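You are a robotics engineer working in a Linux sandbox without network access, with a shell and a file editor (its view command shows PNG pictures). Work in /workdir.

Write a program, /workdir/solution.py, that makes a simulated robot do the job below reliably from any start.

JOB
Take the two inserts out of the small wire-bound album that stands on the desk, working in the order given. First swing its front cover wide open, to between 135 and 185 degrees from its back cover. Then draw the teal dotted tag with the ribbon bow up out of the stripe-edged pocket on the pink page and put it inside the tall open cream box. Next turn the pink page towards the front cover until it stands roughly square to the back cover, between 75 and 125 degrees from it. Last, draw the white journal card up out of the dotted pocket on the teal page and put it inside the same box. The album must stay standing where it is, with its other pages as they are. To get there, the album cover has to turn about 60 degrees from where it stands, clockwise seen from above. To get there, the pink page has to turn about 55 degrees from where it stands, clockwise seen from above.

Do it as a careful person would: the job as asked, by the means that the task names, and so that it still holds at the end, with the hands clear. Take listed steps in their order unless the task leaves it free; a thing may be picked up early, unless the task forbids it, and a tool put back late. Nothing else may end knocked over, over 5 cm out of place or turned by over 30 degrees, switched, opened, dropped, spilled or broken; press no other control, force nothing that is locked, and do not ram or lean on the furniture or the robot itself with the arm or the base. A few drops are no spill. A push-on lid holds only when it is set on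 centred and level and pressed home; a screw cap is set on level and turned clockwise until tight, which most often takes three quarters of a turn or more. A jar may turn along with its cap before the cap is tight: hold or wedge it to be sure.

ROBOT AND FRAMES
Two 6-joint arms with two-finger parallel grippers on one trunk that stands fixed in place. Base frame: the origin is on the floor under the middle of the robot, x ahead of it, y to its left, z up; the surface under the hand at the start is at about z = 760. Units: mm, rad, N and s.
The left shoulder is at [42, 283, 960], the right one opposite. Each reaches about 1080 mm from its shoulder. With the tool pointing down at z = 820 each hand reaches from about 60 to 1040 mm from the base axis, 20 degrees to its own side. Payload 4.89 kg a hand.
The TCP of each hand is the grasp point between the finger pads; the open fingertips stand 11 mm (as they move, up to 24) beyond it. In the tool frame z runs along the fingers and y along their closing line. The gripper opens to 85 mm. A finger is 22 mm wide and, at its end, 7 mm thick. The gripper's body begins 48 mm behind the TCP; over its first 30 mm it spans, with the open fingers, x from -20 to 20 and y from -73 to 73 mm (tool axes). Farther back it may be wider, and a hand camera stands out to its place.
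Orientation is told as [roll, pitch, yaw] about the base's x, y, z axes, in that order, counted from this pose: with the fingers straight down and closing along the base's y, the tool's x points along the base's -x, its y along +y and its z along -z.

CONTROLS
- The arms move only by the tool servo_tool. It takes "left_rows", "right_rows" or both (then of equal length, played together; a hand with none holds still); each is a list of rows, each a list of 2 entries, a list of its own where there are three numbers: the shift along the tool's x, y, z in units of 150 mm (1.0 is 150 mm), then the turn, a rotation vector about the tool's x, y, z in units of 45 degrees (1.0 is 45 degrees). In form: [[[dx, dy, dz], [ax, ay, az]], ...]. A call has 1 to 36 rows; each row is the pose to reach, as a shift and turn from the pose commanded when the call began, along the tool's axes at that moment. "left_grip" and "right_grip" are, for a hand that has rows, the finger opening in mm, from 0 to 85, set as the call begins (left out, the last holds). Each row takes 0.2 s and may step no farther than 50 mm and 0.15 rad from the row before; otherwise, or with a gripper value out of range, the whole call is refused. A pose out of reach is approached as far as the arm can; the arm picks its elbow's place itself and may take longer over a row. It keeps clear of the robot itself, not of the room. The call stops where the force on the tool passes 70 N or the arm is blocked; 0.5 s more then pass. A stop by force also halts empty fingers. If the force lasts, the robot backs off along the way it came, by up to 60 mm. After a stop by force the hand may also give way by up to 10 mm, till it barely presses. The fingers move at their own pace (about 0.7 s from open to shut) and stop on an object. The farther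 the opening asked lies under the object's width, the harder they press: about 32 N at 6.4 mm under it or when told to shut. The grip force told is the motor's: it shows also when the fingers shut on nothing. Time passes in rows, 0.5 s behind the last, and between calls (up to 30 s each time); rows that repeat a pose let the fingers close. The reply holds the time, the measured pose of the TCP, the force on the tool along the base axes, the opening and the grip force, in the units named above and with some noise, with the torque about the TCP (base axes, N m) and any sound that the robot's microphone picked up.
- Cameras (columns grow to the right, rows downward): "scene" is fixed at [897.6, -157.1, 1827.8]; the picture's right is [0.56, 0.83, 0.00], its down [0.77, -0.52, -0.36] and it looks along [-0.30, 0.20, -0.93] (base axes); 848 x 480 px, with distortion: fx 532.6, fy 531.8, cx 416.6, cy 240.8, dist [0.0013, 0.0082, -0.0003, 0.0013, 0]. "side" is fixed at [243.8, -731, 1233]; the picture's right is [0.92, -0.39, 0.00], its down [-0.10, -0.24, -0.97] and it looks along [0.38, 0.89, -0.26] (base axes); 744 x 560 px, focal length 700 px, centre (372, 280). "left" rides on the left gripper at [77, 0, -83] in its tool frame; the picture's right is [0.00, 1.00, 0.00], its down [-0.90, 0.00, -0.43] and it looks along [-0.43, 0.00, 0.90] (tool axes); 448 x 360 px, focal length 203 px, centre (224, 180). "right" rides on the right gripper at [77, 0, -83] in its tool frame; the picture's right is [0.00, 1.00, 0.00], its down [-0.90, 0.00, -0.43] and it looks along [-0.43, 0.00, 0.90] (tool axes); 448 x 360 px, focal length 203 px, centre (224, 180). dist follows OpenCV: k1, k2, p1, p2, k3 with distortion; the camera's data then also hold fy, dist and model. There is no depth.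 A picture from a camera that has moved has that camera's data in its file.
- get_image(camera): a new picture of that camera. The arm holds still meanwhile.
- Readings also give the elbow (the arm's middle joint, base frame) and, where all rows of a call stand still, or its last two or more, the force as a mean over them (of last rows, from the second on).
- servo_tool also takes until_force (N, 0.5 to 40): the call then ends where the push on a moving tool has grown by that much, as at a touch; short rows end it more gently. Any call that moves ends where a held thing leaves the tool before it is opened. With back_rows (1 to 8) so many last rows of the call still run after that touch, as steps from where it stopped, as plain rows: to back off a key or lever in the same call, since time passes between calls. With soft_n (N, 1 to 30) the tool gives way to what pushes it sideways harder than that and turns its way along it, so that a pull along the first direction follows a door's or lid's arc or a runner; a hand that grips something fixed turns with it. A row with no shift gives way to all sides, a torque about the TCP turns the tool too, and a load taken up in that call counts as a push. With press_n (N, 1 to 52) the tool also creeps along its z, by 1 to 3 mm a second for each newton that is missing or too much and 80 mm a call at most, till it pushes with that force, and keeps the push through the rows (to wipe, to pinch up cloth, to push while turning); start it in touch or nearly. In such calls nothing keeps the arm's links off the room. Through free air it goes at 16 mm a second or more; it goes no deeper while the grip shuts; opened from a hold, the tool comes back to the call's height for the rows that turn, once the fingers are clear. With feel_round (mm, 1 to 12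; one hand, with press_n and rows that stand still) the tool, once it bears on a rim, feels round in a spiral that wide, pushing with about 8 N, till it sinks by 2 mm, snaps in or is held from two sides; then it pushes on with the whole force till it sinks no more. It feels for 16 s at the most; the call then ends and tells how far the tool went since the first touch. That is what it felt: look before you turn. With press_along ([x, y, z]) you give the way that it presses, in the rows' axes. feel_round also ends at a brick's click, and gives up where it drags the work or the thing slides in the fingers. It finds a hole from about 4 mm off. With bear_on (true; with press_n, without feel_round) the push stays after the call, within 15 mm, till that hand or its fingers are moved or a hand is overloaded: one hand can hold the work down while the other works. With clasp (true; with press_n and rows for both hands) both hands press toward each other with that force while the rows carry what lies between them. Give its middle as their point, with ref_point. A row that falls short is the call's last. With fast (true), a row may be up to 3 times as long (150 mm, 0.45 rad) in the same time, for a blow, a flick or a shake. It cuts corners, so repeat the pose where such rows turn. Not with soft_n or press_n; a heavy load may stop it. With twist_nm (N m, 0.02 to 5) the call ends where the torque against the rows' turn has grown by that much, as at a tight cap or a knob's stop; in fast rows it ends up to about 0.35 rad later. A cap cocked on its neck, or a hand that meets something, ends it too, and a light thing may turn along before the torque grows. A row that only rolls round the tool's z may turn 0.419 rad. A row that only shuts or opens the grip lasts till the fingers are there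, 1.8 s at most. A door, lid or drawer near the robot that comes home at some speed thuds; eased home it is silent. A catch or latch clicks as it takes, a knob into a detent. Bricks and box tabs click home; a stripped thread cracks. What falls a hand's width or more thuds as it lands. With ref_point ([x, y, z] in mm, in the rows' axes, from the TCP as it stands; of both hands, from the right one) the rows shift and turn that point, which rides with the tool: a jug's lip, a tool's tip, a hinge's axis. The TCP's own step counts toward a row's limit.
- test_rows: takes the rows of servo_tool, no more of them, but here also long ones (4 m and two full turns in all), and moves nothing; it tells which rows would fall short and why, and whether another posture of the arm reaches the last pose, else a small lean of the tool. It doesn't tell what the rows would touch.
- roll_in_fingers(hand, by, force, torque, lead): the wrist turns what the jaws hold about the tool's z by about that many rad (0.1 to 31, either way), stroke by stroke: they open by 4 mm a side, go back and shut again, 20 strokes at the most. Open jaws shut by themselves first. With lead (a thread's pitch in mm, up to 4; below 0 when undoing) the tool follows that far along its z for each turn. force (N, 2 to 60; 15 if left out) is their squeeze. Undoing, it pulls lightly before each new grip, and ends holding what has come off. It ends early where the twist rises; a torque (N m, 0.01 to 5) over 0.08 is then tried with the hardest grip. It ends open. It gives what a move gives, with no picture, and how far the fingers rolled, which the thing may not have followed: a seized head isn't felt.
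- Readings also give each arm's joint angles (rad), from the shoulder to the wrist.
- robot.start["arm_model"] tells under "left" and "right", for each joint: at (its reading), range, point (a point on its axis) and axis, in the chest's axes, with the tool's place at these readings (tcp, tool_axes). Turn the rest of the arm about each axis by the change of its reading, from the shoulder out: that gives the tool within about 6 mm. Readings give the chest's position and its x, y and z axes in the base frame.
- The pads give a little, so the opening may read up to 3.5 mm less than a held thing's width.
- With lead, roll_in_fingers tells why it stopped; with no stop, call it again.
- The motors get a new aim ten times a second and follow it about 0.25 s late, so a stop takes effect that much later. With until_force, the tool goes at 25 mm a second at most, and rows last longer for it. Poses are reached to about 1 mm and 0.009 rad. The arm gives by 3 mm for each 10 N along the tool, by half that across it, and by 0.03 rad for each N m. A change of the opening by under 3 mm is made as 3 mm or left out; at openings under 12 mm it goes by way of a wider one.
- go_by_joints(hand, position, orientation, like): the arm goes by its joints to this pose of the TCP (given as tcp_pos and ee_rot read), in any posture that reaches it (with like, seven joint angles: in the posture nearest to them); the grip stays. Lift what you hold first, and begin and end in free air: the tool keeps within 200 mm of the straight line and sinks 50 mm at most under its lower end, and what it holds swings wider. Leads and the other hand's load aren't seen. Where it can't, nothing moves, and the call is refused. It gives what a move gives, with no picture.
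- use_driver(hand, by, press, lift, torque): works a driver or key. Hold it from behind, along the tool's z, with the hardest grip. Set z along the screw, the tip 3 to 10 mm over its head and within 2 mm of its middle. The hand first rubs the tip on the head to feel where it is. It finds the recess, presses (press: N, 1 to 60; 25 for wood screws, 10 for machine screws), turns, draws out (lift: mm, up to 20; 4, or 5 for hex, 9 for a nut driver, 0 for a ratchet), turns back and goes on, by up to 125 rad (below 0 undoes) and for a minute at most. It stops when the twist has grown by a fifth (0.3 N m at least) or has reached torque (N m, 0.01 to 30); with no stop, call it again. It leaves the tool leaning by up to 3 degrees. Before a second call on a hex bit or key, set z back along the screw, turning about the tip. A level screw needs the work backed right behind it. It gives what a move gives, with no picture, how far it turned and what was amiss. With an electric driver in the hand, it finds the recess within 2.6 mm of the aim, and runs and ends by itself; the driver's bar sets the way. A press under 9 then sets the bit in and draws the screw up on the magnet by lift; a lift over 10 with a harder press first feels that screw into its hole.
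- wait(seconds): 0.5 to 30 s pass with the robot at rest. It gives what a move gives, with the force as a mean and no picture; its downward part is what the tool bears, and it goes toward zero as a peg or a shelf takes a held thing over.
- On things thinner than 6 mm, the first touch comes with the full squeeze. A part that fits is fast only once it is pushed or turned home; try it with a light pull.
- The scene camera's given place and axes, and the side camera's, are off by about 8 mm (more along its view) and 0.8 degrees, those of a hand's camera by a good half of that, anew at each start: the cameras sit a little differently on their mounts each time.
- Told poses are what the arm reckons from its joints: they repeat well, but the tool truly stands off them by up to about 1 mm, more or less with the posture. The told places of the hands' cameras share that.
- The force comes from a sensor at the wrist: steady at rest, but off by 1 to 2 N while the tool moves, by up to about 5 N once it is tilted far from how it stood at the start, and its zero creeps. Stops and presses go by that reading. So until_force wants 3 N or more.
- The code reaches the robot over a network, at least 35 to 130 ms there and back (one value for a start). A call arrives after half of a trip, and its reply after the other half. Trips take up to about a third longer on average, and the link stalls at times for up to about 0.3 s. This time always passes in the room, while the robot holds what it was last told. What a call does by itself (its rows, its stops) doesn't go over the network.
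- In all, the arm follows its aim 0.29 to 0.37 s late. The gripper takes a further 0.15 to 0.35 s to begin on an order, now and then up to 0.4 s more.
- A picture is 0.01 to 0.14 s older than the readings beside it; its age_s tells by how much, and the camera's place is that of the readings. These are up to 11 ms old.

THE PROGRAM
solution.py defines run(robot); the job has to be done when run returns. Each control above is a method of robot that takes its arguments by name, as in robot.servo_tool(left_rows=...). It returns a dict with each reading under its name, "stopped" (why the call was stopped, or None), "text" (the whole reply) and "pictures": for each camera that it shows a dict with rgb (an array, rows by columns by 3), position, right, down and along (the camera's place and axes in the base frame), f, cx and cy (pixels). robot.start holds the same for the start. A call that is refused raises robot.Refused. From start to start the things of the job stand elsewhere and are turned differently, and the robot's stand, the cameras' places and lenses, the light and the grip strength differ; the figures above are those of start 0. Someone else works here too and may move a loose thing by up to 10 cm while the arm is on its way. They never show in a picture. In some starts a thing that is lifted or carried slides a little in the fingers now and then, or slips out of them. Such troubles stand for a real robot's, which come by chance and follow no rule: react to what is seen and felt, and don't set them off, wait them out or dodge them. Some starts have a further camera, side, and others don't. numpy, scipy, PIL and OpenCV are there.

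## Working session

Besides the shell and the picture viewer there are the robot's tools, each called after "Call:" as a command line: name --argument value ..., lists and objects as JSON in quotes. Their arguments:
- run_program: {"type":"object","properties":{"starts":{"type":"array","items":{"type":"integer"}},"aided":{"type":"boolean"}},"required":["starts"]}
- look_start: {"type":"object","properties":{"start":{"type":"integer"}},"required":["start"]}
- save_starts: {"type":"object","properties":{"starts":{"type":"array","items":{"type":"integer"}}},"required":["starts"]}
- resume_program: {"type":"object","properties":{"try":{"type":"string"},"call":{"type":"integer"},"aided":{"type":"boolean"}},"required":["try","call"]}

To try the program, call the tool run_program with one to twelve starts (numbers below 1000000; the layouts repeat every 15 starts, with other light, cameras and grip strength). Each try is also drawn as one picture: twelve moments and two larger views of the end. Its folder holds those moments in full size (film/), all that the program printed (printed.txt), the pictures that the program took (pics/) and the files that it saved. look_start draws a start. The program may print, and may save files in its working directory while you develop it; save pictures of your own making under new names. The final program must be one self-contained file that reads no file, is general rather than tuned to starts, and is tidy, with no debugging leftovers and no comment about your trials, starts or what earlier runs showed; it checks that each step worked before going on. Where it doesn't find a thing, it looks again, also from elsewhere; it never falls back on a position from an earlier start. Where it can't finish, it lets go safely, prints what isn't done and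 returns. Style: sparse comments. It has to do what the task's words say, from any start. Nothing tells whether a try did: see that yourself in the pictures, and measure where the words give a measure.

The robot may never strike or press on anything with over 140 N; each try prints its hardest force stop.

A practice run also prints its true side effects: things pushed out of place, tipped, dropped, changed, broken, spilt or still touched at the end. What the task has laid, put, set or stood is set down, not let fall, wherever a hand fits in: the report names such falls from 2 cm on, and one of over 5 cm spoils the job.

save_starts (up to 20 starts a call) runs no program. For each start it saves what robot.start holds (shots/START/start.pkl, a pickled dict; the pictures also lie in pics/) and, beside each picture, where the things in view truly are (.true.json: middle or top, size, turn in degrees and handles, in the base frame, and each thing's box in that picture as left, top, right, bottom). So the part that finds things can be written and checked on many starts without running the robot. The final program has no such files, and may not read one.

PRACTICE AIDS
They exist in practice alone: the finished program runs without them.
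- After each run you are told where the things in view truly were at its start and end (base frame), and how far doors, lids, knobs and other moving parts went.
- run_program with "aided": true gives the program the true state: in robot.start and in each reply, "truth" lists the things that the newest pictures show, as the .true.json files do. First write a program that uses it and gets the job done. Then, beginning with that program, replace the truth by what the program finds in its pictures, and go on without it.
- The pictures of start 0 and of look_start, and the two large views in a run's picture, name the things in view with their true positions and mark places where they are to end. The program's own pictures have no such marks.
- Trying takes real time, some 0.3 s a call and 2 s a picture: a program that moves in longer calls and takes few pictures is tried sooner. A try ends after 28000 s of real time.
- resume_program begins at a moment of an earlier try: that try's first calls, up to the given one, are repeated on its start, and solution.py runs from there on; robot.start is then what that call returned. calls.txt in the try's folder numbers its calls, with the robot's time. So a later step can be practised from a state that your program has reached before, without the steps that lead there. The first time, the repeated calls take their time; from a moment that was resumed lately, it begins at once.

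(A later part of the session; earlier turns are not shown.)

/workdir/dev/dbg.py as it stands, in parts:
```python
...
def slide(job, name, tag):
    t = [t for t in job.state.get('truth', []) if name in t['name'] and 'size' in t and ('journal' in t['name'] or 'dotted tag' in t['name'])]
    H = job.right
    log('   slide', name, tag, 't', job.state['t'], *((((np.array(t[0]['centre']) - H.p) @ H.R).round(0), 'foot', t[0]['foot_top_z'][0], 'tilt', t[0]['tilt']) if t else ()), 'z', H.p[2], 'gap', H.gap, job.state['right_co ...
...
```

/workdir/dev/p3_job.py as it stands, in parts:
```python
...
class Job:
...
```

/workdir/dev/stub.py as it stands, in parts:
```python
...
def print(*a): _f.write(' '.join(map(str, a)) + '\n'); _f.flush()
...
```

Call:
run_program --starts '[200,201,202,203,204,205,206,207,208,209,210,211]'

```text
start 200: the program ran to its end; ended at 279 s after 143 calls; force stops 0; side effects: none; picture: runs/066_start200/film.png
truly, at the start (base frame, mm): album cover middle [826.0, 135.0, 822.0], turned to 100.0 degrees (shut 0.0, open 194.0); dotted tag middle [890.0, 80.0, 840.0], turned -125.0 degrees; photo box middle [521.0, -288.0, 848.0], turned 85.0 degrees; pink page middle [875.0, 55.0, 820.0], turned to 45.0 degrees (shut 0.0, open 186.0); journal card middle [937.0, 1.0, 848.0], turned -86.0 degrees
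truly, at the end (base frame, mm): album cover middle [863.0, 210.0, 822.0], turned to 150.0 degrees (shut 0.0, open 194.0); dotted tag middle [510.0, -248.0, 766.0], turned 3.0 degrees; photo box middle [521.0, -288.0, 848.0], turned 85.0 degrees; pink page middle [835.0, 130.0, 820.0], turned to 100.4 degrees (shut 0.0, open 186.0); journal card middle [524.0, -243.0, 766.0], turned -5.0 degrees; scrapbook layout middle [1055.0, -85.0, 913.0], turned -90.0 degrees; teal page middle [937.0, 31.0, 823.0], turned to 5.7 degrees (shut 0.0, open 182.0); gold dotted page middle [946.0, 34.0, 826.0], turned to 2.2 degrees (shut 0.0, open 178.0); scrapbook album middle [943.0, 38.0, 822.0], turned -90.0 degrees; lid middle [996.0, -340.0, 856.0], turned -112.0 degrees; glue stick middle [1160.0, -60.0, 1231.0], turned -90.0 degrees; glue stick cap middle [1160.0, -60.0, 1271.0], turned -90.0 degrees; pencil middle [1150.0, 80.0, 1194.0], turned -84.0 degrees; white paint bottle middle [996.0, -340.0, 810.0], turned -112.0 degrees; buttons drawer middle [1221.0, -152.0, 1109.0], slid to 0.0 (shut 0.0, open 240.0); lid middle [1012.0, -386.0, 856.0], turned -80.0 degrees
truly, parts that move: album cover turns from 0 (shut) to 194 (open) degrees: 100 at the start, 100 to 150.1 on the way, 150 at the end; pink page turns from 0 (shut) to 186 (open) degrees: 45 at the start, 45 to 100.4 on the way, 100.4 at the end; teal page turns from 0 (shut) to 182 (open) degrees: 6.8 at the start, 5.7 to 6.8 on the way, 5.7 at the end; gold dotted page turns from 0 (shut) to 178 (open) degrees: 3.2 at the start, 2.2 to 3.2 on the way, 2.2 at the end; clips drawer slides from 0 (shut) to 240 (open) mm: -0 at the start, -0 to -0 on the way, -0 at the end; gold drawer slides from 0 (shut) to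 240 (open) mm: 0 at the start, 0 to 0 on the way, 0 at the end; twine drawer slides from 0 (shut) to 240 (open) mm: 0 at the start, 0 to 0 on the way, 0 at the end; brads drawer slides from 0 (shut) to 240 (open) mm: -0 at the start, -0 to -0 on the way, -0 at the end

start 201: the program ran to its end; ended at 286 s after 150 calls; force stops 0; side effects: none; picture: runs/066_start201/film.png
truly, at the start (base frame, mm): album cover middle [826.0, 185.0, 822.0], turned to 100.0 degrees (shut 0.0, open 194.0); dotted tag middle [890.0, 131.0, 840.0], turned -125.0 degrees; photo box middle [574.0, -240.0, 848.0], turned -4.0 degrees; pink page middle [875.0, 106.0, 820.0], turned to 45.0 degrees (shut 0.0, open 186.0); journal card middle [937.0, 51.0, 848.0], turned -86.0 degrees
truly, at the end (base frame, mm): album cover middle [863.0, 259.0, 822.0], turned to 148.8 degrees (shut 0.0, open 194.0); dotted tag middle [536.0, -215.0, 765.0], turned -100.0 degrees; photo box middle [574.0, -240.0, 848.0], turned -4.0 degrees; pink page middle [835.0, 180.0, 820.0], turned to 100.4 degrees (shut 0.0, open 186.0); journal card middle [618.0, -240.0, 766.0], turned -94.0 degrees; scrapbook layout middle [1055.0, -35.0, 913.0], turned -90.0 degrees; teal page middle [932.0, 81.0, 823.0], turned to 8.9 degrees (shut 0.0, open 182.0); gold dotted page middle [946.0, 84.0, 826.0], turned to 2.4 degrees (shut 0.0, open 178.0); scrapbook album middle [944.0, 88.0, 822.0], turned -90.0 degrees; lid middle [996.0, -290.0, 856.0], turned -112.0 degrees; glue stick middle [1160.0, -10.0, 1231.0], turned -90.0 degrees; glue stick cap middle [1160.0, -10.0, 1271.0], turned -90.0 degrees; pencil middle [1150.0, 130.0, 1194.0], turned -84.0 degrees; white paint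 bottle middle [996.0, -290.0, 810.0], turned -112.0 degrees; lid middle [1012.0, -336.0, 856.0], turned -80.0 degrees; buttons drawer middle [1221.0, -102.0, 1109.0], slid to 0.0 (shut 0.0, open 240.0)
truly, parts that move: album cover turns from 0 (shut) to 194 (open) degrees: 100 at the start, 100 to 148.9 on the way, 148.8 at the end; pink page turns from 0 (shut) to 186 (open) degrees: 45 at the start, 44.9 to 100.4 on the way, 100.4 at the end; teal page turns from 0 (shut) to 182 (open) degrees: 6.8 at the start, 6.3 to 9 on the way, 8.9 at the end; gold dotted page turns from 0 (shut) to 178 (open) degrees: 3.2 at the start, 2.4 to 3.2 on the way, 2.4 at the end; clips drawer slides from 0 (shut) to 240 (open) mm: -0 at the start, -0 to -0 on the way, -0 at the end; gold drawer slides from 0 (shut) to 240 (open) mm: 0 at the start, 0 to 0 on the way, 0 at the end; twine drawer slides from 0 (shut) to 240 (open) mm: 0 at the start, 0 to 0 on the way, 0 at the end; brads drawer slides from 0 (shut) to 240 (open) mm: -0 at the start, -0 to -0 on the way, -0 at the end

start 202: the program ran to its end; ended at 299 s after 147 calls; force stops 0; side effects: none; picture: runs/066_start202/film.png
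truly, at the start (base frame, mm): album cover middle [776.0, 135.0, 822.0], turned to 100.0 degrees (shut 0.0, open 194.0); dotted tag middle [840.0, 81.0, 840.0], turned -125.0 degrees; photo box middle [461.0, -75.0, 848.0], turned 89.0 degrees; pink page middle [825.0, 56.0, 820.0], turned to 45.0 degrees (shut 0.0, open 186.0); journal card middle [887.0, 1.0, 848.0], turned -86.0 degrees; lamp shade middle [900.0, 434.0, 1289.0], turned to 0.0 degrees (shut 0.0, open 360.0); metal table lamp middle [900.0, 434.0, 1081.0], turned -90.0 degrees
truly, at the end (base frame, mm): album cover middle [812.0, 208.0, 822.0], turned to 147.8 degrees (shut 0.0, open 194.0); dotted tag middle [446.0, -35.0, 766.0], turned 7.0 degrees; photo box middle [461.0, -75.0, 848.0], turned 89.0 degrees; pink page middle [786.0, 130.0, 820.0], turned to 100.5 degrees (shut 0.0, open 186.0); journal card middle [463.0, -29.0, 766.0], turned 0.0 degrees; scrapbook layout middle [1005.0, -85.0, 913.0], turned -90.0 degrees; teal page middle [886.0, 31.0, 823.0], turned to 7.0 degrees (shut 0.0, open 182.0); gold dotted page middle [897.0, 34.0, 826.0], turned to 2.4 degrees (shut 0.0, open 178.0); scrapbook album middle [894.0, 38.0, 822.0], turned -90.0 degrees; lid middle [946.0, -340.0, 856.0], turned -112.0 degrees; glue stick middle [1110.0, -60.0, 1231.0], turned -90.0 degrees; pencil middle [1100.0, 80.0, 1194.0], turned -84.0 degrees; white paint bottle middle [946.0, -340.0, 810.0], turned -112.0 degrees; buttons drawer middle [1171.0, -152.0, 1109.0], slid to 0.0 (shut 0.0, open 240.0); lid middle [962.0, -386.0, 856.0], turned -80.0 degrees; brads drawer middle [1171.0, -152.0, 1009.0], slid to -0.0 (shut 0.0, open 240.0)
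truly, parts that move: album cover turns from 0 (shut) to 194 (open) degrees: 100 at the start, 100 to 148.1 on the way, 147.8 at the end; pink page turns from 0 (shut) to 186 (open) degrees: 45 at the start, 45 to 100.5 on the way, 100.5 at the end; lamp shade turns from 0 (shut) to 360 (open) degrees: 0 at the start, 0 to 0 on the way, 0 at the end; teal page turns from 0 (shut) to 182 (open) degrees: 6.8 at the start, 6.4 to 7.3 on the way, 7 at the end; gold dotted page turns from 0 (shut) to 178 (open) degrees: 3.2 at the start, 2.4 to 3.2 on the way, 2.4 at the end; gold drawer slides from 0 (shut) to 240 (open) mm: 0 at the start, 0 to 0 on the way, 0 at the end; buttons drawer slides from 0 (shut) to 240 (open) mm: 0 at the start, 0 to 0 on the way, 0 at the end; clips drawer slides from 0 (shut) to 240 (open) mm: -0 at the start, -0 to -0 on the way, -0 at the end

start 203: the program ran to its end; ended at 296 s after 149 calls; force stops 0; side effects: none; picture: runs/066_start203/film.png
truly, at the start (base frame, mm): album cover middle [776.0, 185.0, 822.0], turned to 100.0 degrees (shut 0.0, open 194.0); dotted tag middle [840.0, 130.0, 840.0], turned -125.0 degrees; photo box middle [640.0, -17.0, 848.0], turned -49.0 degrees; pink page middle [825.0, 105.0, 820.0], turned to 45.0 degrees (shut 0.0, open 186.0); journal card middle [887.0, 51.0, 848.0], turned -86.0 degrees
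truly, at the end (base frame, mm): album cover middle [813.0, 259.0, 822.0], turned to 149.0 degrees (shut 0.0, open 194.0); dotted tag middle [628.0, 23.0, 765.0], turned -149.0 degrees; photo box middle [640.0, -17.0, 848.0], turned -49.0 degrees; pink page middle [786.0, 180.0, 820.0], turned to 100.4 degrees (shut 0.0, open 186.0); journal card middle [669.0, -51.0, 766.0], turned 41.0 degrees; scrapbook layout middle [1005.0, -35.0, 913.0], turned -90.0 degrees; teal page middle [888.0, 82.0, 823.0], turned to 5.9 degrees (shut 0.0, open 182.0); gold dotted page middle [896.0, 84.0, 826.0], turned to 2.4 degrees (shut 0.0, open 178.0); scrapbook album middle [894.0, 88.0, 822.0], turned -90.0 degrees; lid middle [946.0, -290.0, 856.0], turned -112.0 degrees; glue stick middle [1110.0, -10.0, 1231.0], turned -90.0 degrees; glue stick cap middle [1110.0, -10.0, 1271.0], turned -90.0 degrees; pencil middle [1100.0, 130.0, 1194.0], turned -84.0 degrees; white paint bottle middle [946.0, -290.0, 810.0], turned -112.0 degrees; buttons drawer middle [1171.0, -102.0, 1109.0], slid to 0.0 (shut 0.0, open 240.0); lid middle [962.0, -336.0, 856.0], turned -80.0 degrees
truly, parts that move: album cover turns from 0 (shut) to 194 (open) degrees: 100 at the start, 100 to 149.1 on the way, 149 at the end; pink page turns from 0 (shut) to 186 (open) degrees: 45 at the start, 45 to 100.4 on the way, 100.4 at the end; lamp shade turns from 0 (shut) to 360 (open) degrees: 0 at the start, 0 to 0 on the way, 0 at the end; teal page turns from 0 (shut) to 182 (open) degrees: 6.8 at the start, 5.9 to 6.8 on the way, 5.9 at the end; gold dotted page turns from 0 (shut) to 178 (open) degrees: 3.2 at the start, 2.4 to 3.2 on the way, 2.4 at the end; buttons drawer slides from 0 (shut) to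 240 (open) mm: 0 at the start, 0 to 0 on the way, 0 at the end; gold drawer slides from 0 (shut) to 240 (open) mm: 0 at the start, 0 to 0 on the way, 0 at the end; clips drawer slides from 0 (shut) to 240 (open) mm: -0 at the start, -0 to -0 on the way, -0 at the end

start 204: the program ran to its end; ended at 284 s after 143 calls; force stops 0; side effects: none; picture: runs/066_start204/film.png
truly, at the start (base frame, mm): album cover middle [776.0, 85.0, 822.0], turned to 100.0 degrees (shut 0.0, open 194.0); dotted tag middle [840.0, 30.0, 840.0], turned -125.0 degrees; photo box middle [534.0, -546.0, 848.0], turned 120.0 degrees; pink page middle [825.0, 5.0, 820.0], turned to 45.0 degrees (shut 0.0, open 186.0); journal card middle [887.0, -49.0, 848.0], turned -86.0 degrees
truly, at the end (base frame, mm): album cover middle [813.0, 159.0, 822.0], turned to 148.8 degrees (shut 0.0, open 194.0); dotted tag middle [534.0, -502.0, 765.0], turned -162.0 degrees; photo box middle [534.0, -546.0, 848.0], turned 120.0 degrees; pink page middle [785.0, 80.0, 820.0], turned to 100.5 degrees (shut 0.0, open 186.0); journal card middle [559.0, -584.0, 766.0], turned -150.0 degrees; scrapbook layout middle [1005.0, -135.0, 913.0], turned -90.0 degrees; teal page middle [886.0, -19.0, 823.0], turned to 7.1 degrees (shut 0.0, open 182.0); gold dotted page middle [896.0, -16.0, 826.0], turned to 2.3 degrees (shut 0.0, open 178.0); scrapbook album middle [894.0, -12.0, 822.0], turned -90.0 degrees; glue stick middle [1110.0, -110.0, 1231.0], turned -90.0 degrees; lid middle [946.0, -390.0, 856.0], turned -112.0 degrees; pencil middle [1100.0, 30.0, 1194.0], turned -84.0 degrees; glue stick cap middle [1110.0, -110.0, 1271.0], turned -90.0 degrees; lamp shade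 middle [900.0, 384.0, 1289.0], turned to 0.0 degrees (shut 0.0, open 360.0); white paint bottle middle [946.0, -390.0, 810.0], turned -112.0 degrees; buttons drawer middle [1171.0, -202.0, 1109.0], slid to 0.0 (shut 0.0, open 240.0)
truly, parts that move: album cover turns from 0 (shut) to 194 (open) degrees: 100 at the start, 100 to 149.1 on the way, 148.8 at the end; pink page turns from 0 (shut) to 186 (open) degrees: 45 at the start, 44.8 to 100.5 on the way, 100.5 at the end; lamp shade turns from 0 (shut) to 360 (open) degrees: 0 at the start, 0 to 0 on the way, 0 at the end; teal page turns from 0 (shut) to 182 (open) degrees: 6.8 at the start, 6.4 to 7.3 on the way, 7.1 at the end; gold dotted page turns from 0 (shut) to 178 (open) degrees: 3.2 at the start, 2.3 to 3.2 on the way, 2.3 at the end; gold drawer slides from 0 (shut) to 240 (open) mm: 0 at the start, 0 to 0 on the way, 0 at the end; clips drawer slides from 0 (shut) to 240 (open) mm: -0 at the start, -0 to -0 on the way, -0 at the end; twine drawer slides from 0 (shut) to 240 (open) mm: 0 at the start, 0 to 0 on the way, 0 at the end

start 205: the program ran to its end; ended at 318 s after 169 calls; force stops 0; side effects: none; picture: runs/066_start205/film.png
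truly, at the start (base frame, mm): album cover middle [876.0, 135.0, 822.0], turned to 100.0 degrees (shut 0.0, open 194.0); dotted tag middle [940.0, 81.0, 840.0], turned -125.0 degrees; photo box middle [557.0, -216.0, 848.0], turned 68.0 degrees; pink page middle [925.0, 56.0, 820.0], turned to 45.0 degrees (shut 0.0, open 186.0); journal card middle [987.0, 1.0, 848.0], turned -86.0 degrees
truly, at the end (base frame, mm): album cover middle [914.0, 210.0, 822.0], turned to 150.8 degrees (shut 0.0, open 194.0); dotted tag middle [566.0, -177.0, 766.0], turned -15.0 degrees; photo box middle [557.0, -216.0, 848.0], turned 68.0 degrees; pink page middle [885.0, 131.0, 820.0], turned to 102.3 degrees (shut 0.0, open 186.0); journal card middle [574.0, -174.0, 766.0], turned -23.0 degrees; teal page middle [985.0, 31.0, 823.0], turned to 7.9 degrees (shut 0.0, open 182.0); scrapbook layout middle [1105.0, -85.0, 913.0], turned -90.0 degrees; gold dotted page middle [997.0, 34.0, 826.0], turned to 2.5 degrees (shut 0.0, open 178.0); scrapbook album middle [995.0, 38.0, 822.0], turned -89.0 degrees; lid middle [1046.0, -340.0, 856.0], turned -112.0 degrees; glue stick middle [1210.0, -60.0, 1231.0], turned -90.0 degrees; white paint bottle middle [1046.0, -340.0, 810.0], turned -112.0 degrees; blank chipboard tag middle [838.0, -390.0, 764.0], turned -87.0 degrees; glue stick cap middle [1210.0, -60.0, 1271.0], turned -90.0 degrees; lid middle [1062.0, -386.0, 856.0], turned -80.0 degrees; pencil middle [1200.0, 80.0, 1194.0], turned -84.0 degrees
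truly, parts that move: album cover turns from 0 (shut) to 194 (open) degrees: 100 at the start, 100 to 150.8 on the way, 150.8 at the end; pink page turns from 0 (shut) to 186 (open) degrees: 45 at the start, 40.3 to 102.3 on the way, 102.3 at the end; teal page turns from 0 (shut) to 182 (open) degrees: 6.8 at the start, 6.3 to 15.2 on the way, 7.9 at the end; gold dotted page turns from 0 (shut) to 178 (open) degrees: 3.2 at the start, 2.1 to 3.2 on the way, 2.5 at the end; clips drawer slides from 0 (shut) to 240 (open) mm: -0 at the start, -0 to -0 on the way, -0 at the end; gold drawer slides from 0 (shut) to 240 (open) mm: 0 at the start, 0 to 0 on the way, 0 at the end; twine drawer slides from 0 (shut) to 240 (open) mm: 0 at the start, 0 to 0 on the way, 0 at the end; brads drawer slides from 0 (shut) to 240 (open) mm: -0 at the start, -0 to -0 on the way, -0 at the end

start 206: the program ran to its end; ended at 296 s after 145 calls; force stops 0; side effects: none; picture: runs/066_start206/film.png
truly, at the start (base frame, mm): album cover middle [826.0, 135.0, 822.0], turned to 100.0 degrees (shut 0.0, open 194.0); dotted tag middle [890.0, 81.0, 840.0], turned -125.0 degrees; photo box middle [566.0, -188.0, 848.0], turned 115.0 degrees; pink page middle [875.0, 56.0, 820.0], turned to 45.0 degrees (shut 0.0, open 186.0); journal card middle [937.0, 1.0, 848.0], turned -86.0 degrees
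truly, at the end (base frame, mm): album cover middle [863.0, 209.0, 822.0], turned to 148.8 degrees (shut 0.0, open 194.0); dotted tag middle [532.0, -161.0, 766.0], turned 36.0 degrees; photo box middle [566.0, -188.0, 848.0], turned 115.0 degrees; pink page middle [836.0, 130.0, 820.0], turned to 100.4 degrees (shut 0.0, open 186.0); journal card middle [585.0, -232.0, 766.0], turned 26.0 degrees; scrapbook layout middle [1055.0, -85.0, 913.0], turned -90.0 degrees; teal page middle [937.0, 31.0, 823.0], turned to 6.4 degrees (shut 0.0, open 182.0); gold dotted page middle [947.0, 34.0, 826.0], turned to 2.1 degrees (shut 0.0, open 178.0); scrapbook album middle [945.0, 38.0, 822.0], turned -90.0 degrees; lid middle [996.0, -340.0, 856.0], turned -112.0 degrees; glue stick middle [1160.0, -60.0, 1231.0], turned -90.0 degrees; glue stick cap middle [1160.0, -60.0, 1271.0], turned -90.0 degrees; pencil middle [1150.0, 80.0, 1194.0], turned -84.0 degrees; white paint bottle middle [996.0, -340.0, 810.0], turned -112.0 degrees; buttons drawer middle [1221.0, -152.0, 1109.0], slid to 0.0 (shut 0.0, open 240.0); lid middle [1012.0, -386.0, 856.0], turned -80.0 degrees
truly, parts that move: album cover turns from 0 (shut) to 194 (open) degrees: 100 at the start, 100 to 149 on the way, 148.8 at the end; pink page turns from 0 (shut) to 186 (open) degrees: 45 at the start, 44.8 to 100.4 on the way, 100.4 at the end; teal page turns from 0 (shut) to 182 (open) degrees: 6.8 at the start, 6.3 to 6.9 on the way, 6.4 at the end; gold dotted page turns from 0 (shut) to 178 (open) degrees: 3.2 at the start, 2.1 to 3.2 on the way, 2.1 at the end; clips drawer slides from 0 (shut) to 240 (open) mm: -0 at the start, -0 to -0 on the way, -0 at the end; gold drawer slides from 0 (shut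) to 240 (open) mm: 0 at the start, 0 to 0 on the way, 0 at the end; twine drawer slides from 0 (shut) to 240 (open) mm: 0 at the start, 0 to 0 on the way, 0 at the end; brads drawer slides from 0 (shut) to 240 (open) mm: -0 at the start, -0 to -0 on the way, -0 at the end

start 207: the program ran to its end; ended at 285 s after 147 calls; force stops 0; side effects: none; picture: runs/066_start207/film.png
truly, at the start (base frame, mm): album cover middle [826.0, 135.0, 822.0], turned to 100.0 degrees (shut 0.0, open 194.0); dotted tag middle [890.0, 81.0, 840.0], turned -125.0 degrees; photo box middle [520.0, -195.0, 848.0], turned 138.0 degrees; pink page middle [875.0, 56.0, 820.0], turned to 45.0 degrees (shut 0.0, open 186.0); journal card middle [937.0, 1.0, 848.0], turned -86.0 degrees; lamp shade middle [950.0, 434.0, 1289.0], turned to 0.0 degrees (shut 0.0, open 360.0); metal table lamp middle [950.0, 434.0, 1081.0], turned -90.0 degrees
truly, at the end (base frame, mm): album cover middle [863.0, 210.0, 822.0], turned to 149.1 degrees (shut 0.0, open 194.0); dotted tag middle [500.0, -162.0, 765.0], turned -141.0 degrees; photo box middle [520.0, -195.0, 848.0], turned 138.0 degrees; pink page middle [835.0, 130.0, 820.0], turned to 100.4 degrees (shut 0.0, open 186.0); journal card middle [554.0, -228.0, 766.0], turned -133.0 degrees; scrapbook layout middle [1055.0, -85.0, 913.0], turned -90.0 degrees; teal page middle [936.0, 32.0, 823.0], turned to 6.4 degrees (shut 0.0, open 182.0); gold dotted page middle [946.0, 34.0, 826.0], turned to 2.2 degrees (shut 0.0, open 178.0); scrapbook album middle [944.0, 38.0, 822.0], turned -90.0 degrees; lid middle [996.0, -340.0, 856.0], turned -112.0 degrees; glue stick middle [1160.0, -60.0, 1231.0],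 turned -90.0 degrees; glue stick cap middle [1160.0, -60.0, 1271.0], turned -90.0 degrees; pencil middle [1150.0, 80.0, 1194.0], turned -84.0 degrees; white paint bottle middle [996.0, -340.0, 810.0], turned -112.0 degrees; buttons drawer middle [1221.0, -152.0, 1109.0], slid to 0.0 (shut 0.0, open 240.0); lid middle [1012.0, -386.0, 856.0], turned -80.0 degrees
truly, parts that move: album cover turns from 0 (shut) to 194 (open) degrees: 100 at the start, 100 to 149.2 on the way, 149.1 at the end; pink page turns from 0 (shut) to 186 (open) degrees: 45 at the start, 44.9 to 100.4 on the way, 100.4 at the end; lamp shade turns from 0 (shut) to 360 (open) degrees: 0 at the start, 0 to 0 on the way, 0 at the end; teal page turns from 0 (shut) to 182 (open) degrees: 6.8 at the start, 6.3 to 6.8 on the way, 6.4 at the end; gold dotted page turns from 0 (shut) to 178 (open) degrees: 3.2 at the start, 2.2 to 3.2 on the way, 2.2 at the end; clips drawer slides from 0 (shut) to 240 (open) mm: -0 at the start, -0 to -0 on the way, -0 at the end; gold drawer slides from 0 (shut) to 240 (open) mm: 0 at the start, 0 to 0 on the way, 0 at the end; twine drawer slides from 0 (shut) to 240 (open) mm: 0 at the start, 0 to 0 on the way, 0 at the end

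start 208: the program ran to its end; ended at 310 s after 162 calls; force stops 0; side effects: none; picture: runs/066_start208/film.png
truly, at the start (base frame, mm): album cover middle [876.0, 135.0, 822.0], turned to 100.0 degrees (shut 0.0, open 194.0); dotted tag middle [940.0, 81.0, 840.0], turned -125.0 degrees; photo box middle [563.0, -116.0, 848.0], turned 82.0 degrees; pink page middle [925.0, 56.0, 820.0], turned to 45.0 degrees (shut 0.0, open 186.0); journal card middle [987.0, 1.0, 848.0], turned -86.0 degrees
truly, at the end (base frame, mm): album cover middle [915.0, 211.0, 822.0], turned to 151.4 degrees (shut 0.0, open 194.0); dotted tag middle [554.0, -76.0, 766.0], turned 1.0 degrees; photo box middle [563.0, -116.0, 848.0], turned 82.0 degrees; pink page middle [885.0, 130.0, 820.0], turned to 101.6 degrees (shut 0.0, open 186.0); journal card middle [552.0, -161.0, 766.0], turned -8.0 degrees; teal page middle [985.0, 31.0, 823.0], turned to 8.0 degrees (shut 0.0, open 182.0); scrapbook layout middle [1105.0, -85.0, 913.0], turned -90.0 degrees; gold dotted page middle [997.0, 34.0, 826.0], turned to 2.5 degrees (shut 0.0, open 178.0); scrapbook album middle [995.0, 38.0, 822.0], turned -89.0 degrees; lid middle [1046.0, -340.0, 856.0], turned -112.0 degrees; glue stick middle [1210.0, -60.0, 1231.0], turned -90.0 degrees; blank chipboard tag middle [838.0, -390.0, 764.0], turned -87.0 degrees; white paint bottle middle [1046.0, -340.0, 810.0], turned -112.0 degrees; glue stick cap middle [1210.0, -60.0, 1271.0], turned -90.0 degrees; pencil middle [1200.0, 80.0, 1194.0], turned -84.0 degrees
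truly, parts that move: album cover turns from 0 (shut) to 194 (open) degrees: 100 at the start, 100 to 151.4 on the way, 151.4 at the end; pink page turns from 0 (shut) to 186 (open) degrees: 45 at the start, 45 to 101.6 on the way, 101.6 at the end; teal page turns from 0 (shut) to 182 (open) degrees: 6.8 at the start, 6.2 to 15.2 on the way, 8 at the end; gold dotted page turns from 0 (shut) to 178 (open) degrees: 3.2 at the start, 2.2 to 3.2 on the way, 2.5 at the end; clips drawer slides from 0 (shut) to 240 (open) mm: -0 at the start, -0 to -0 on the way, -0 at the end; gold drawer slides from 0 (shut) to 240 (open) mm: 0 at the start, 0 to 0 on the way, 0 at the end; twine drawer slides from 0 (shut) to 240 (open) mm: 0 at the start, 0 to 0 on the way, 0 at the end; brads drawer slides from 0 (shut) to 240 (open) mm: -0 at the start, -0 to -0 on the way, -0 at the end

start 209: the program ran to its end; ended at 319 s after 162 calls; force stops 0; side effects: none; picture: runs/066_start209/film.png
truly, at the start (base frame, mm): album cover middle [876.0, 135.0, 822.0], turned to 100.0 degrees (shut 0.0, open 194.0); dotted tag middle [940.0, 81.0, 840.0], turned -125.0 degrees; photo box middle [540.0, -431.0, 848.0], turned 95.0 degrees; pink page middle [925.0, 56.0, 820.0], turned to 45.0 degrees (shut 0.0, open 186.0); journal card middle [987.0, 1.0, 848.0], turned -86.0 degrees
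truly, at the end (base frame, mm): album cover middle [913.0, 210.0, 822.0], turned to 150.1 degrees (shut 0.0, open 194.0); dotted tag middle [523.0, -394.0, 766.0], turned 12.0 degrees; photo box middle [540.0, -432.0, 848.0], turned 95.0 degrees; pink page middle [885.0, 131.0, 820.0], turned to 101.9 degrees (shut 0.0, open 186.0); journal card middle [541.0, -478.0, 766.0], turned 5.0 degrees; teal page middle [984.0, 31.0, 823.0], turned to 8.4 degrees (shut 0.0, open 182.0); scrapbook layout middle [1105.0, -85.0, 913.0], turned -90.0 degrees; gold dotted page middle [996.0, 34.0, 826.0], turned to 2.8 degrees (shut 0.0, open 178.0); scrapbook album middle [995.0, 38.0, 822.0], turned -89.0 degrees; lid middle [1046.0, -340.0, 856.0], turned -112.0 degrees; glue stick middle [1210.0, -60.0, 1231.0], turned -90.0 degrees; blank chipboard tag middle [838.0, -390.0, 764.0], turned -87.0 degrees; white paint bottle middle [1046.0, -340.0, 810.0], turned -112.0 degrees; glue stick cap middle [1210.0, -60.0, 1271.0], turned -90.0 degrees; lid middle [1062.0, -386.0, 856.0], turned -80.0 degrees; pencil middle [1200.0, 80.0, 1194.0], turned -84.0 degrees
truly, parts that move: album cover turns from 0 (shut) to 194 (open) degrees: 100 at the start, 100 to 150.1 on the way, 150.1 at the end; pink page turns from 0 (shut) to 186 (open) degrees: 45 at the start, 45 to 101.9 on the way, 101.9 at the end; teal page turns from 0 (shut) to 182 (open) degrees: 6.8 at the start, 6.4 to 15.1 on the way, 8.4 at the end; gold dotted page turns from 0 (shut) to 178 (open) degrees: 3.2 at the start, 2.4 to 3.2 on the way, 2.8 at the end; clips drawer slides from 0 (shut) to 240 (open) mm: -0 at the start, -0 to -0 on the way, -0 at the end; gold drawer slides from 0 (shut) to 240 (open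) mm: 0 at the start, 0 to 0 on the way, 0 at the end; twine drawer slides from 0 (shut) to 240 (open) mm: 0 at the start, 0 to 0 on the way, 0 at the end; brads drawer slides from 0 (shut) to 240 (open) mm: -0 at the start, -0 to -0 on the way, -0 at the end

start 210: the program ran to its end; ended at 298 s after 145 calls; force stops 0; side effects: none; picture: runs/066_start210/film.png
truly, at the start (base frame, mm): album cover middle [826.0, 135.0, 822.0], turned to 100.0 degrees (shut 0.0, open 194.0); dotted tag middle [890.0, 81.0, 840.0], turned -125.0 degrees; photo box middle [521.0, -136.0, 848.0], turned 136.0 degrees; pink page middle [875.0, 56.0, 820.0], turned to 45.0 degrees (shut 0.0, open 186.0); journal card middle [937.0, 1.0, 848.0], turned -86.0 degrees
truly, at the end (base frame, mm): album cover middle [863.0, 209.0, 822.0], turned to 148.7 degrees (shut 0.0, open 194.0); dotted tag middle [482.0, -120.0, 766.0], turned 56.0 degrees; photo box middle [521.0, -136.0, 848.0], turned 136.0 degrees; pink page middle [835.0, 130.0, 820.0], turned to 100.6 degrees (shut 0.0, open 186.0); journal card middle [483.0, -108.0, 766.0], turned 47.0 degrees; scrapbook layout middle [1055.0, -85.0, 913.0], turned -90.0 degrees; teal page middle [937.0, 32.0, 823.0], turned to 6.3 degrees (shut 0.0, open 182.0); gold dotted page middle [947.0, 34.0, 826.0], turned to 2.1 degrees (shut 0.0, open 178.0); scrapbook album middle [944.0, 38.0, 822.0], turned -90.0 degrees; lid middle [996.0, -340.0, 856.0], turned -112.0 degrees; glue stick middle [1160.0, -60.0, 1231.0], turned -90.0 degrees; pencil middle [1150.0, 80.0, 1194.0], turned -84.0 degrees; white paint bottle middle [996.0, -340.0, 810.0], turned -112.0 degrees; buttons drawer middle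 [1221.0, -152.0, 1109.0], slid to 0.0 (shut 0.0, open 240.0); lid middle [1012.0, -386.0, 856.0], turned -80.0 degrees; brads drawer middle [1221.0, -152.0, 1009.0], slid to -0.0 (shut 0.0, open 240.0)
truly, parts that move: album cover turns from 0 (shut) to 194 (open) degrees: 100 at the start, 100 to 149.4 on the way, 148.7 at the end; pink page turns from 0 (shut) to 186 (open) degrees: 45 at the start, 44.8 to 100.6 on the way, 100.6 at the end; teal page turns from 0 (shut) to 182 (open) degrees: 6.8 at the start, 6.1 to 6.8 on the way, 6.3 at the end; gold dotted page turns from 0 (shut) to 178 (open) degrees: 3.2 at the start, 2.1 to 3.2 on the way, 2.1 at the end; clips drawer slides from 0 (shut) to 240 (open) mm: -0 at the start, -0 to -0 on the way, -0 at the end; gold drawer slides from 0 (shut) to 240 (open) mm: 0 at the start, 0 to 0 on the way, 0 at the end; twine drawer slides from 0 (shut) to 240 (open) mm: 0 at the start, 0 to 0 on the way, 0 at the end; brads drawer slides from 0 (shut) to 240 (open) mm: -0 at the start, -0 to -0 on the way, -0 at the end

start 211: the program ran to its end; ended at 290 s after 147 calls; force stops 0; side effects: dotted tag was dropped, not set down; dotted tag was let fall 25 cm into its place; picture: runs/066_start211/film.png
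truly, at the start (base frame, mm): album cover middle [826.0, 135.0, 822.0], turned to 100.0 degrees (shut 0.0, open 194.0); dotted tag middle [890.0, 81.0, 840.0], turned -125.0 degrees; photo box middle [504.0, -192.0, 848.0], turned 113.0 degrees; pink page middle [875.0, 56.0, 820.0], turned to 45.0 degrees (shut 0.0, open 186.0); journal card middle [937.0, 1.0, 848.0], turned -86.0 degrees
truly, at the end (base frame, mm): album cover middle [864.0, 210.0, 822.0], turned to 149.7 degrees (shut 0.0, open 194.0); dotted tag middle [493.0, -192.0, 766.0], turned 169.0 degrees; photo box middle [504.0, -192.0, 848.0], turned 113.0 degrees; pink page middle [835.0, 128.0, 820.0], turned to 99.4 degrees (shut 0.0, open 186.0); journal card middle [481.0, -150.0, 766.0], turned 23.0 degrees; scrapbook layout middle [1055.0, -85.0, 913.0], turned -90.0 degrees; teal page middle [936.0, 31.0, 823.0], turned to 6.8 degrees (shut 0.0, open 182.0); gold dotted page middle [946.0, 34.0, 826.0], turned to 2.4 degrees (shut 0.0, open 178.0); scrapbook album middle [944.0, 38.0, 822.0], turned -89.0 degrees; lid middle [996.0, -340.0, 856.0], turned -112.0 degrees; glue stick middle [1160.0, -60.0, 1231.0], turned -90.0 degrees; glue stick cap middle [1160.0, -60.0, 1271.0], turned -90.0 degrees; pencil middle [1150.0, 80.0, 1194.0], turned -84.0 degrees; white paint bottle middle [996.0, -340.0, 810.0], turned -112.0 degrees; buttons drawer middle [1221.0, -152.0, 1109.0], slid to 0.0 (shut 0.0, open 240.0); lid middle [1012.0, -386.0, 856.0], turned -80.0 degrees
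truly, parts that move: album cover turns from 0 (shut) to 194 (open) degrees: 100 at the start, 100 to 150.1 on the way, 149.7 at the end; pink page turns from 0 (shut) to 186 (open) degrees: 45 at the start, 45 to 99.4 on the way, 99.4 at the end; teal page turns from 0 (shut) to 182 (open) degrees: 6.8 at the start, 6.5 to 7.2 on the way, 6.8 at the end; gold dotted page turns from 0 (shut) to 178 (open) degrees: 3.2 at the start, 2.4 to 3.2 on the way, 2.4 at the end; clips drawer slides from 0 (shut) to 240 (open) mm: -0 at the start, -0 to -0 on the way, -0 at the end; gold drawer slides from 0 (shut) to 240 (open) mm: 0 at the start, 0 to 0 on the way, 0 at the end; twine drawer slides from 0 (shut) to 240 (open) mm: 0 at the start, 0 to 0 on the way, 0 at the end; brads drawer slides from 0 (shut) to 240 (open) mm: -0 at the start, -0 to -0 on the way, -0 at the end
The tag slipped out of the fingers over the box and does not lie beside it.
```

```bash
cd /workdir; ls runs/066_start211 runs/066_start211/pics | head -60; sed -n 36,78p runs/066_start211/calls.txt | paste - - - - | cut -c1-200
```

```text
runs/066_start211:
calls.txt
film
film.png
pics
printed.txt
solution.py

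runs/066_start211/pics:
000_left.json
000_left.png
000_right.json
000_right.png
000_scene.json
000_scene.png
000_side.json
000_side.png
002_right.json
002_right.png
004_right.json
004_right.png
007_right.json
007_right.png
009_right.json
009_right.png
012_right.json
012_right.png
014_right.json
014_right.png
017_right.json
017_right.png
019_right.json
019_right.png
021_right.json
021_right.png
035_right.json
035_right.png
037_right.json
037_right.png
039_right.json
039_right.png
049_right.json
049_right.png
051_right.json
051_right.png
053_right.json
053_right.png
070_right.json
070_right.png
080_right.json
080_right.png
082_right.json
082_right.png
084_right.json
084_right.png
087_right.json
087_right.png
089_right.json
089_right.png
092_right.json
36 61.9 s servo_tool	37 64.2 s servo_tool	38 65.8 s servo_tool	39 66.0 s get_image
40 67.3 s servo_tool	41 67.5 s get_image	42 69.0 s servo_tool	43 69.2 s get_image
44 71.2 s servo_tool	45 72.4 s servo_tool	46 74.5 s servo_tool	47 76.9 s servo_tool
48 78.1 s wait	49 80.5 s servo_tool	50 81.7 s wait	51 86.5 s servo_tool
52 88.2 s servo_tool	53 90.7 s servo_tool	54 96.1 s servo_tool	55 96.2 s get_image
56 98.3 s servo_tool	57 100.3 s servo_tool	58 102.0 s servo_tool	59 110.2 s servo_tool
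60 114.6 s servo_tool	61 117.0 s servo_tool	62 117.2 s get_image	63 120.0 s servo_tool
64 120.1 s get_image	65 123.0 s servo_tool	66 123.1 s get_image	67 126.2 s servo_tool
68 126.4 s get_image	69 130.1 s servo_tool	70 130.2 s get_image	71 133.9 s servo_tool
72 134.0 s get_image	73 138.3 s servo_tool	74 138.4 s get_image	75 140.7 s servo_tool
76 140.8 s get_image	77 142.3 s servo_tool	78 142.4 s get_image	
```

View /workdir/runs/066_start211/film.png

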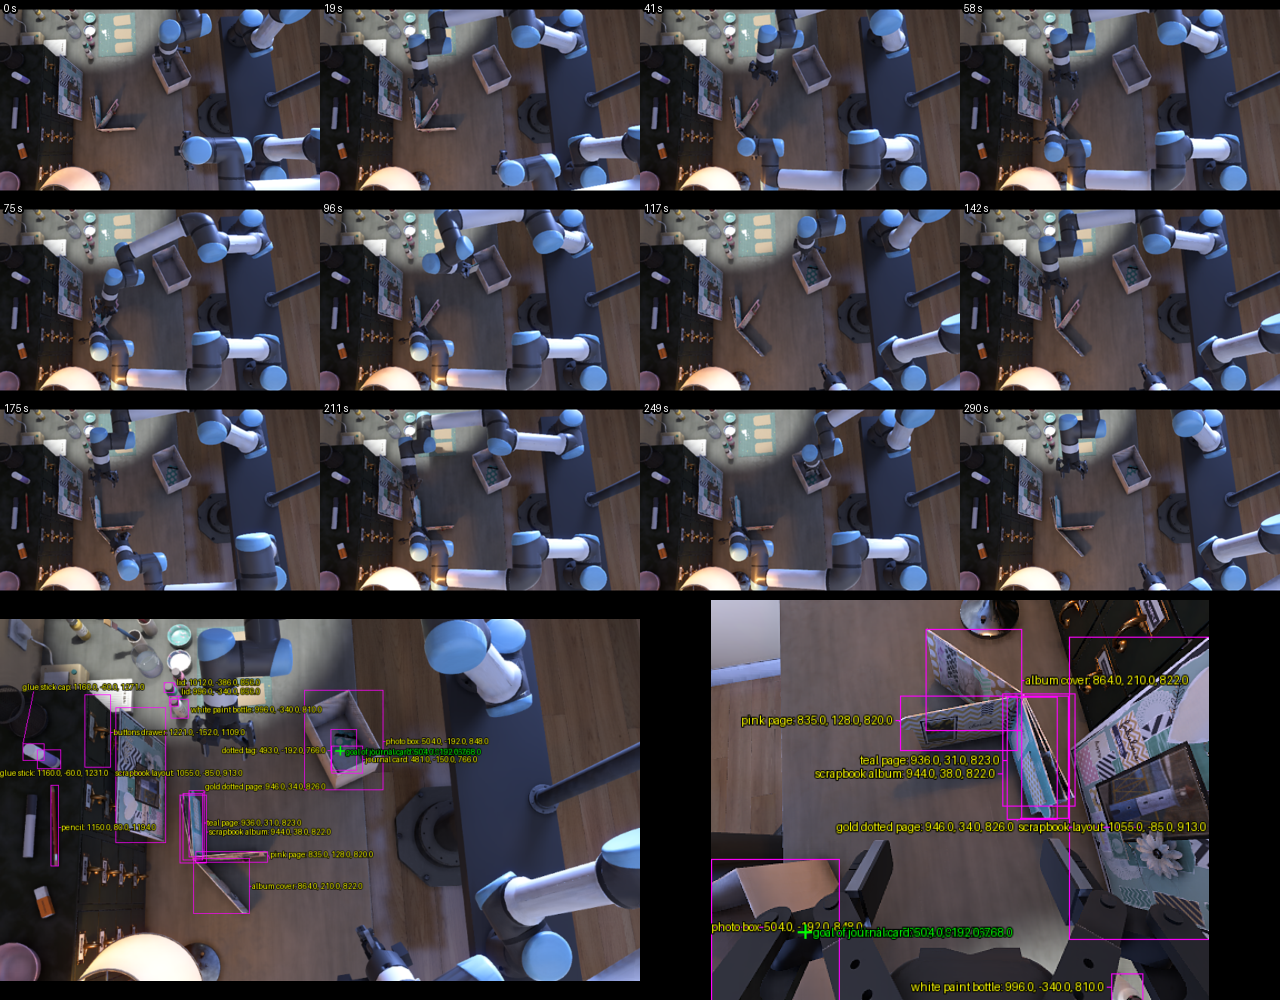

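```bash
cd /workdir; cat > /tmp/tail.py <<'E'

def run(robot):
    J = Job(robot); H = J.right
    print({k: robot.start.get(k) for k in ('t', 'stopped', 'right_finger_gap', 'right_gripper_force', 'right_tcp_pos')})
    J.state.update(robot.get_image(camera='right'))
    slide(J, 'tag', 'now')
    print(open('log.txt').read())
E
cat dev/p1_motion.py dev/p2_eyes.py dev/p3_job.py dev/dbg.py /tmp/tail.py > solution.py; cat runs/066_start211/pics/053_right.json | head -c 400; ls runs/066_start211/pics | grep json | tr '\n' ' '
```

```text
{"position": [914.1, -39.1, 1108.2], "right": [0.9875, -0.1568, -0.0175], "down": [-0.1572, -0.9695, -0.1881], "along": [0.0125, 0.1885, -0.982], "f": 202.8, "cx": 224.0, "cy": 180.0, "age_s": 0.049}000_left.json 000_right.json 000_scene.json 000_side.json 002_right.json 004_right.json 007_right.json 009_right.json 012_right.json 014_right.json 017_right.json 019_right.json 021_right.json 035_right.json 037_right.json 039_right.json 049_right.json 051_right.json 053_right.json 070_right.json 080_right.json 082_right.json 084_right.json 087_right.json 089_right.json 092_right.json 094_right.json 096_right.json 099_right.json 108_right.json 110_right.json 113_right.json 123_right.json 125_right.json 127_right.json 148_right.json 152_right.json 164_right.json 173_right.json 175_right.json 177_right.json 
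```

Call:
resume_program --try "066_start211" --call 54 --aided true

```text
start 211: the program ran to its end; ended at 96 s after 1 calls; force stops 0; side effects: album is still touched; album gold is still touched; album teal is still touched; dotted tag is still touched; picture: runs/067_start211/film.png
truly, at the start (base frame, mm): album cover middle [826.0, 135.0, 822.0], turned to 100.0 degrees (shut 0.0, open 194.0); dotted tag middle [890.0, 81.0, 840.0], turned -125.0 degrees; photo box middle [504.0, -192.0, 848.0], turned 113.0 degrees; pink page middle [875.0, 56.0, 820.0], turned to 45.0 degrees (shut 0.0, open 186.0); journal card middle [937.0, 1.0, 848.0], turned -86.0 degrees
truly, at the end (base frame, mm): album cover middle [864.0, 210.0, 822.0], turned to 149.4 degrees (shut 0.0, open 194.0); dotted tag middle [611.0, -145.0, 1033.0], turned 23.0 degrees; photo box middle [504.0, -192.0, 848.0], turned 113.0 degrees; pink page middle [871.0, 57.0, 820.0], turned to 47.3 degrees (shut 0.0, open 186.0); journal card middle [938.0, 1.0, 848.0], turned -86.0 degrees; scrapbook album middle [944.0, 38.0, 823.0], turned -90.0 degrees; gold dotted page middle [946.0, 34.0, 826.0], turned to 2.9 degrees (shut 0.0, open 178.0); teal page middle [937.0, 32.0, 823.0], turned to 6.5 degrees (shut 0.0, open 182.0); scrapbook layout middle [1055.0, -85.0, 913.0], turned -90.0 degrees; purple drawer middle [1221.0, 173.0, 908.0], slid to 0.0 (shut 0.0, open 240.0); lamp button middle [926.0, 393.0, 789.0], slid to -0.0 (shut 0.0, open 4.0); twine drawer middle [1221.0, 11.0, 908.0], slid to 0.0 (shut 0.0, open 240.0); white drawer middle [1221.0, 173.0, 808.0], slid to 0.0 (shut 0.0, open 240.0); yellow drawer middle [1221.0, 173.0, 1009.0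], slid to 0.0 (shut 0.0, open 240.0); tickets drawer middle [1221.0, 11.0, 808.0], slid to 0.0 (shut 0.0, open 240.0); clips drawer middle [1221.0, 11.0, 1009.0], slid to -0.0 (shut 0.0, open 240.0)
truly, parts that move: album cover turns from 0 (shut) to 194 (open) degrees: 100 at the start, 100 to 149.7 on the way, 149.4 at the end; pink page turns from 0 (shut) to 186 (open) degrees: 45 at the start, 45 to 47.3 on the way, 47.3 at the end; teal page turns from 0 (shut) to 182 (open) degrees: 6.8 at the start, 6.5 to 6.8 on the way, 6.5 at the end; gold dotted page turns from 0 (shut) to 178 (open) degrees: 3.2 at the start, 2.9 to 3.2 on the way, 2.9 at the end; clips drawer slides from 0 (shut) to 240 (open) mm: -0 at the start, -0 to -0 on the way, -0 at the end; gold drawer slides from 0 (shut) to 240 (open) mm: 0 at the start, 0 to 0 on the way, 0 at the end; twine drawer slides from 0 (shut) to 240 (open) mm: 0 at the start, 0 to 0 on the way, 0 at the end; brads drawer slides from 0 (shut) to 240 (open) mm: -0 at the start, -0 to -0 on the way, -0 at the end
{'t': 96.1, 'stopped': None, 'right_finger_gap': 2.4, 'right_gripper_force': 14.5, 'right_tcp_pos': [632.9, -131.1, 1114.7]}
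   slide tag now t 96.1 [-21.   1.  83.] foot 965.0 tilt 7 z 1114.7 gap 2.4 [0.7, 1.7, 0.4]
```

Call:
resume_program --try "066_start211" --call 56 --aided true

```text
start 211: the program ran to its end; ended at 99 s after 1 calls; force stops 0; side effects: album is still touched; album gold is still touched; album teal is still touched; dotted tag is still touched; picture: runs/068_start211/film.png
truly, at the start (base frame, mm): album cover middle [826.0, 135.0, 822.0], turned to 100.0 degrees (shut 0.0, open 194.0); dotted tag middle [890.0, 81.0, 840.0], turned -125.0 degrees; photo box middle [504.0, -192.0, 848.0], turned 113.0 degrees; pink page middle [875.0, 56.0, 820.0], turned to 45.0 degrees (shut 0.0, open 186.0); journal card middle [937.0, 1.0, 848.0], turned -86.0 degrees
truly, at the end (base frame, mm): album cover middle [864.0, 210.0, 822.0], turned to 149.4 degrees (shut 0.0, open 194.0); dotted tag middle [487.0, -210.0, 1041.0], turned 22.0 degrees; photo box middle [504.0, -192.0, 848.0], turned 113.0 degrees; pink page middle [871.0, 57.0, 820.0], turned to 47.3 degrees (shut 0.0, open 186.0); journal card middle [937.0, 1.0, 848.0], turned -86.0 degrees; scrapbook album middle [944.0, 38.0, 823.0], turned -90.0 degrees; gold dotted page middle [946.0, 34.0, 826.0], turned to 2.8 degrees (shut 0.0, open 178.0); teal page middle [937.0, 32.0, 823.0], turned to 6.5 degrees (shut 0.0, open 182.0); scrapbook layout middle [1055.0, -85.0, 913.0], turned -90.0 degrees; purple drawer middle [1221.0, 173.0, 908.0], slid to 0.0 (shut 0.0, open 240.0); lamp button middle [926.0, 393.0, 789.0], slid to -0.0 (shut 0.0, open 4.0); twine drawer middle [1221.0, 11.0, 908.0], slid to 0.0 (shut 0.0, open 240.0); white drawer middle [1221.0, 173.0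, 808.0], slid to 0.0 (shut 0.0, open 240.0); yellow drawer middle [1221.0, 173.0, 1009.0], slid to 0.0 (shut 0.0, open 240.0); tickets drawer middle [1221.0, 11.0, 808.0], slid to 0.0 (shut 0.0, open 240.0); clips drawer middle [1221.0, 11.0, 1009.0], slid to -0.0 (shut 0.0, open 240.0)
truly, parts that move: album cover turns from 0 (shut) to 194 (open) degrees: 100 at the start, 100 to 149.4 on the way, 149.4 at the end; pink page turns from 0 (shut) to 186 (open) degrees: 45 at the start, 45 to 47.3 on the way, 47.3 at the end; gold dotted page turns from 0 (shut) to 178 (open) degrees: 2.9 at the start, 2.8 to 2.9 on the way, 2.8 at the end; teal page turns from 0 (shut) to 182 (open) degrees: 6.5 at the start, 6.5 to 6.5 on the way, 6.5 at the end; purple drawer slides from 0 (shut) to 240 (open) mm: 0 at the start, 0 to 0 on the way, 0 at the end; lamp button slides from 0 (shut) to 4 (open) mm: -0 at the start, -0 to -0 on the way, -0 at the end; twine drawer slides from 0 (shut) to 240 (open) mm: 0 at the start, 0 to 0 on the way, 0 at the end; white drawer slides from 0 (shut) to 240 (open) mm: 0 at the start, 0 to 0 on the way, 0 at the end
{'t': 98.4, 'stopped': None, 'right_finger_gap': 3.2, 'right_gripper_force': 15.2, 'right_tcp_pos': [508.4, -195.6, 1114.0]}
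   slide tag now t 98.4 [-16.  -2.  76.] foot 974.0 tilt 6 z 1114.0 gap 3.2 [0.1, 1.1, -0.2]
```

```bash
cd /workdir; cp dev/cand_066.py solution.py
```

```text
(no output)
```

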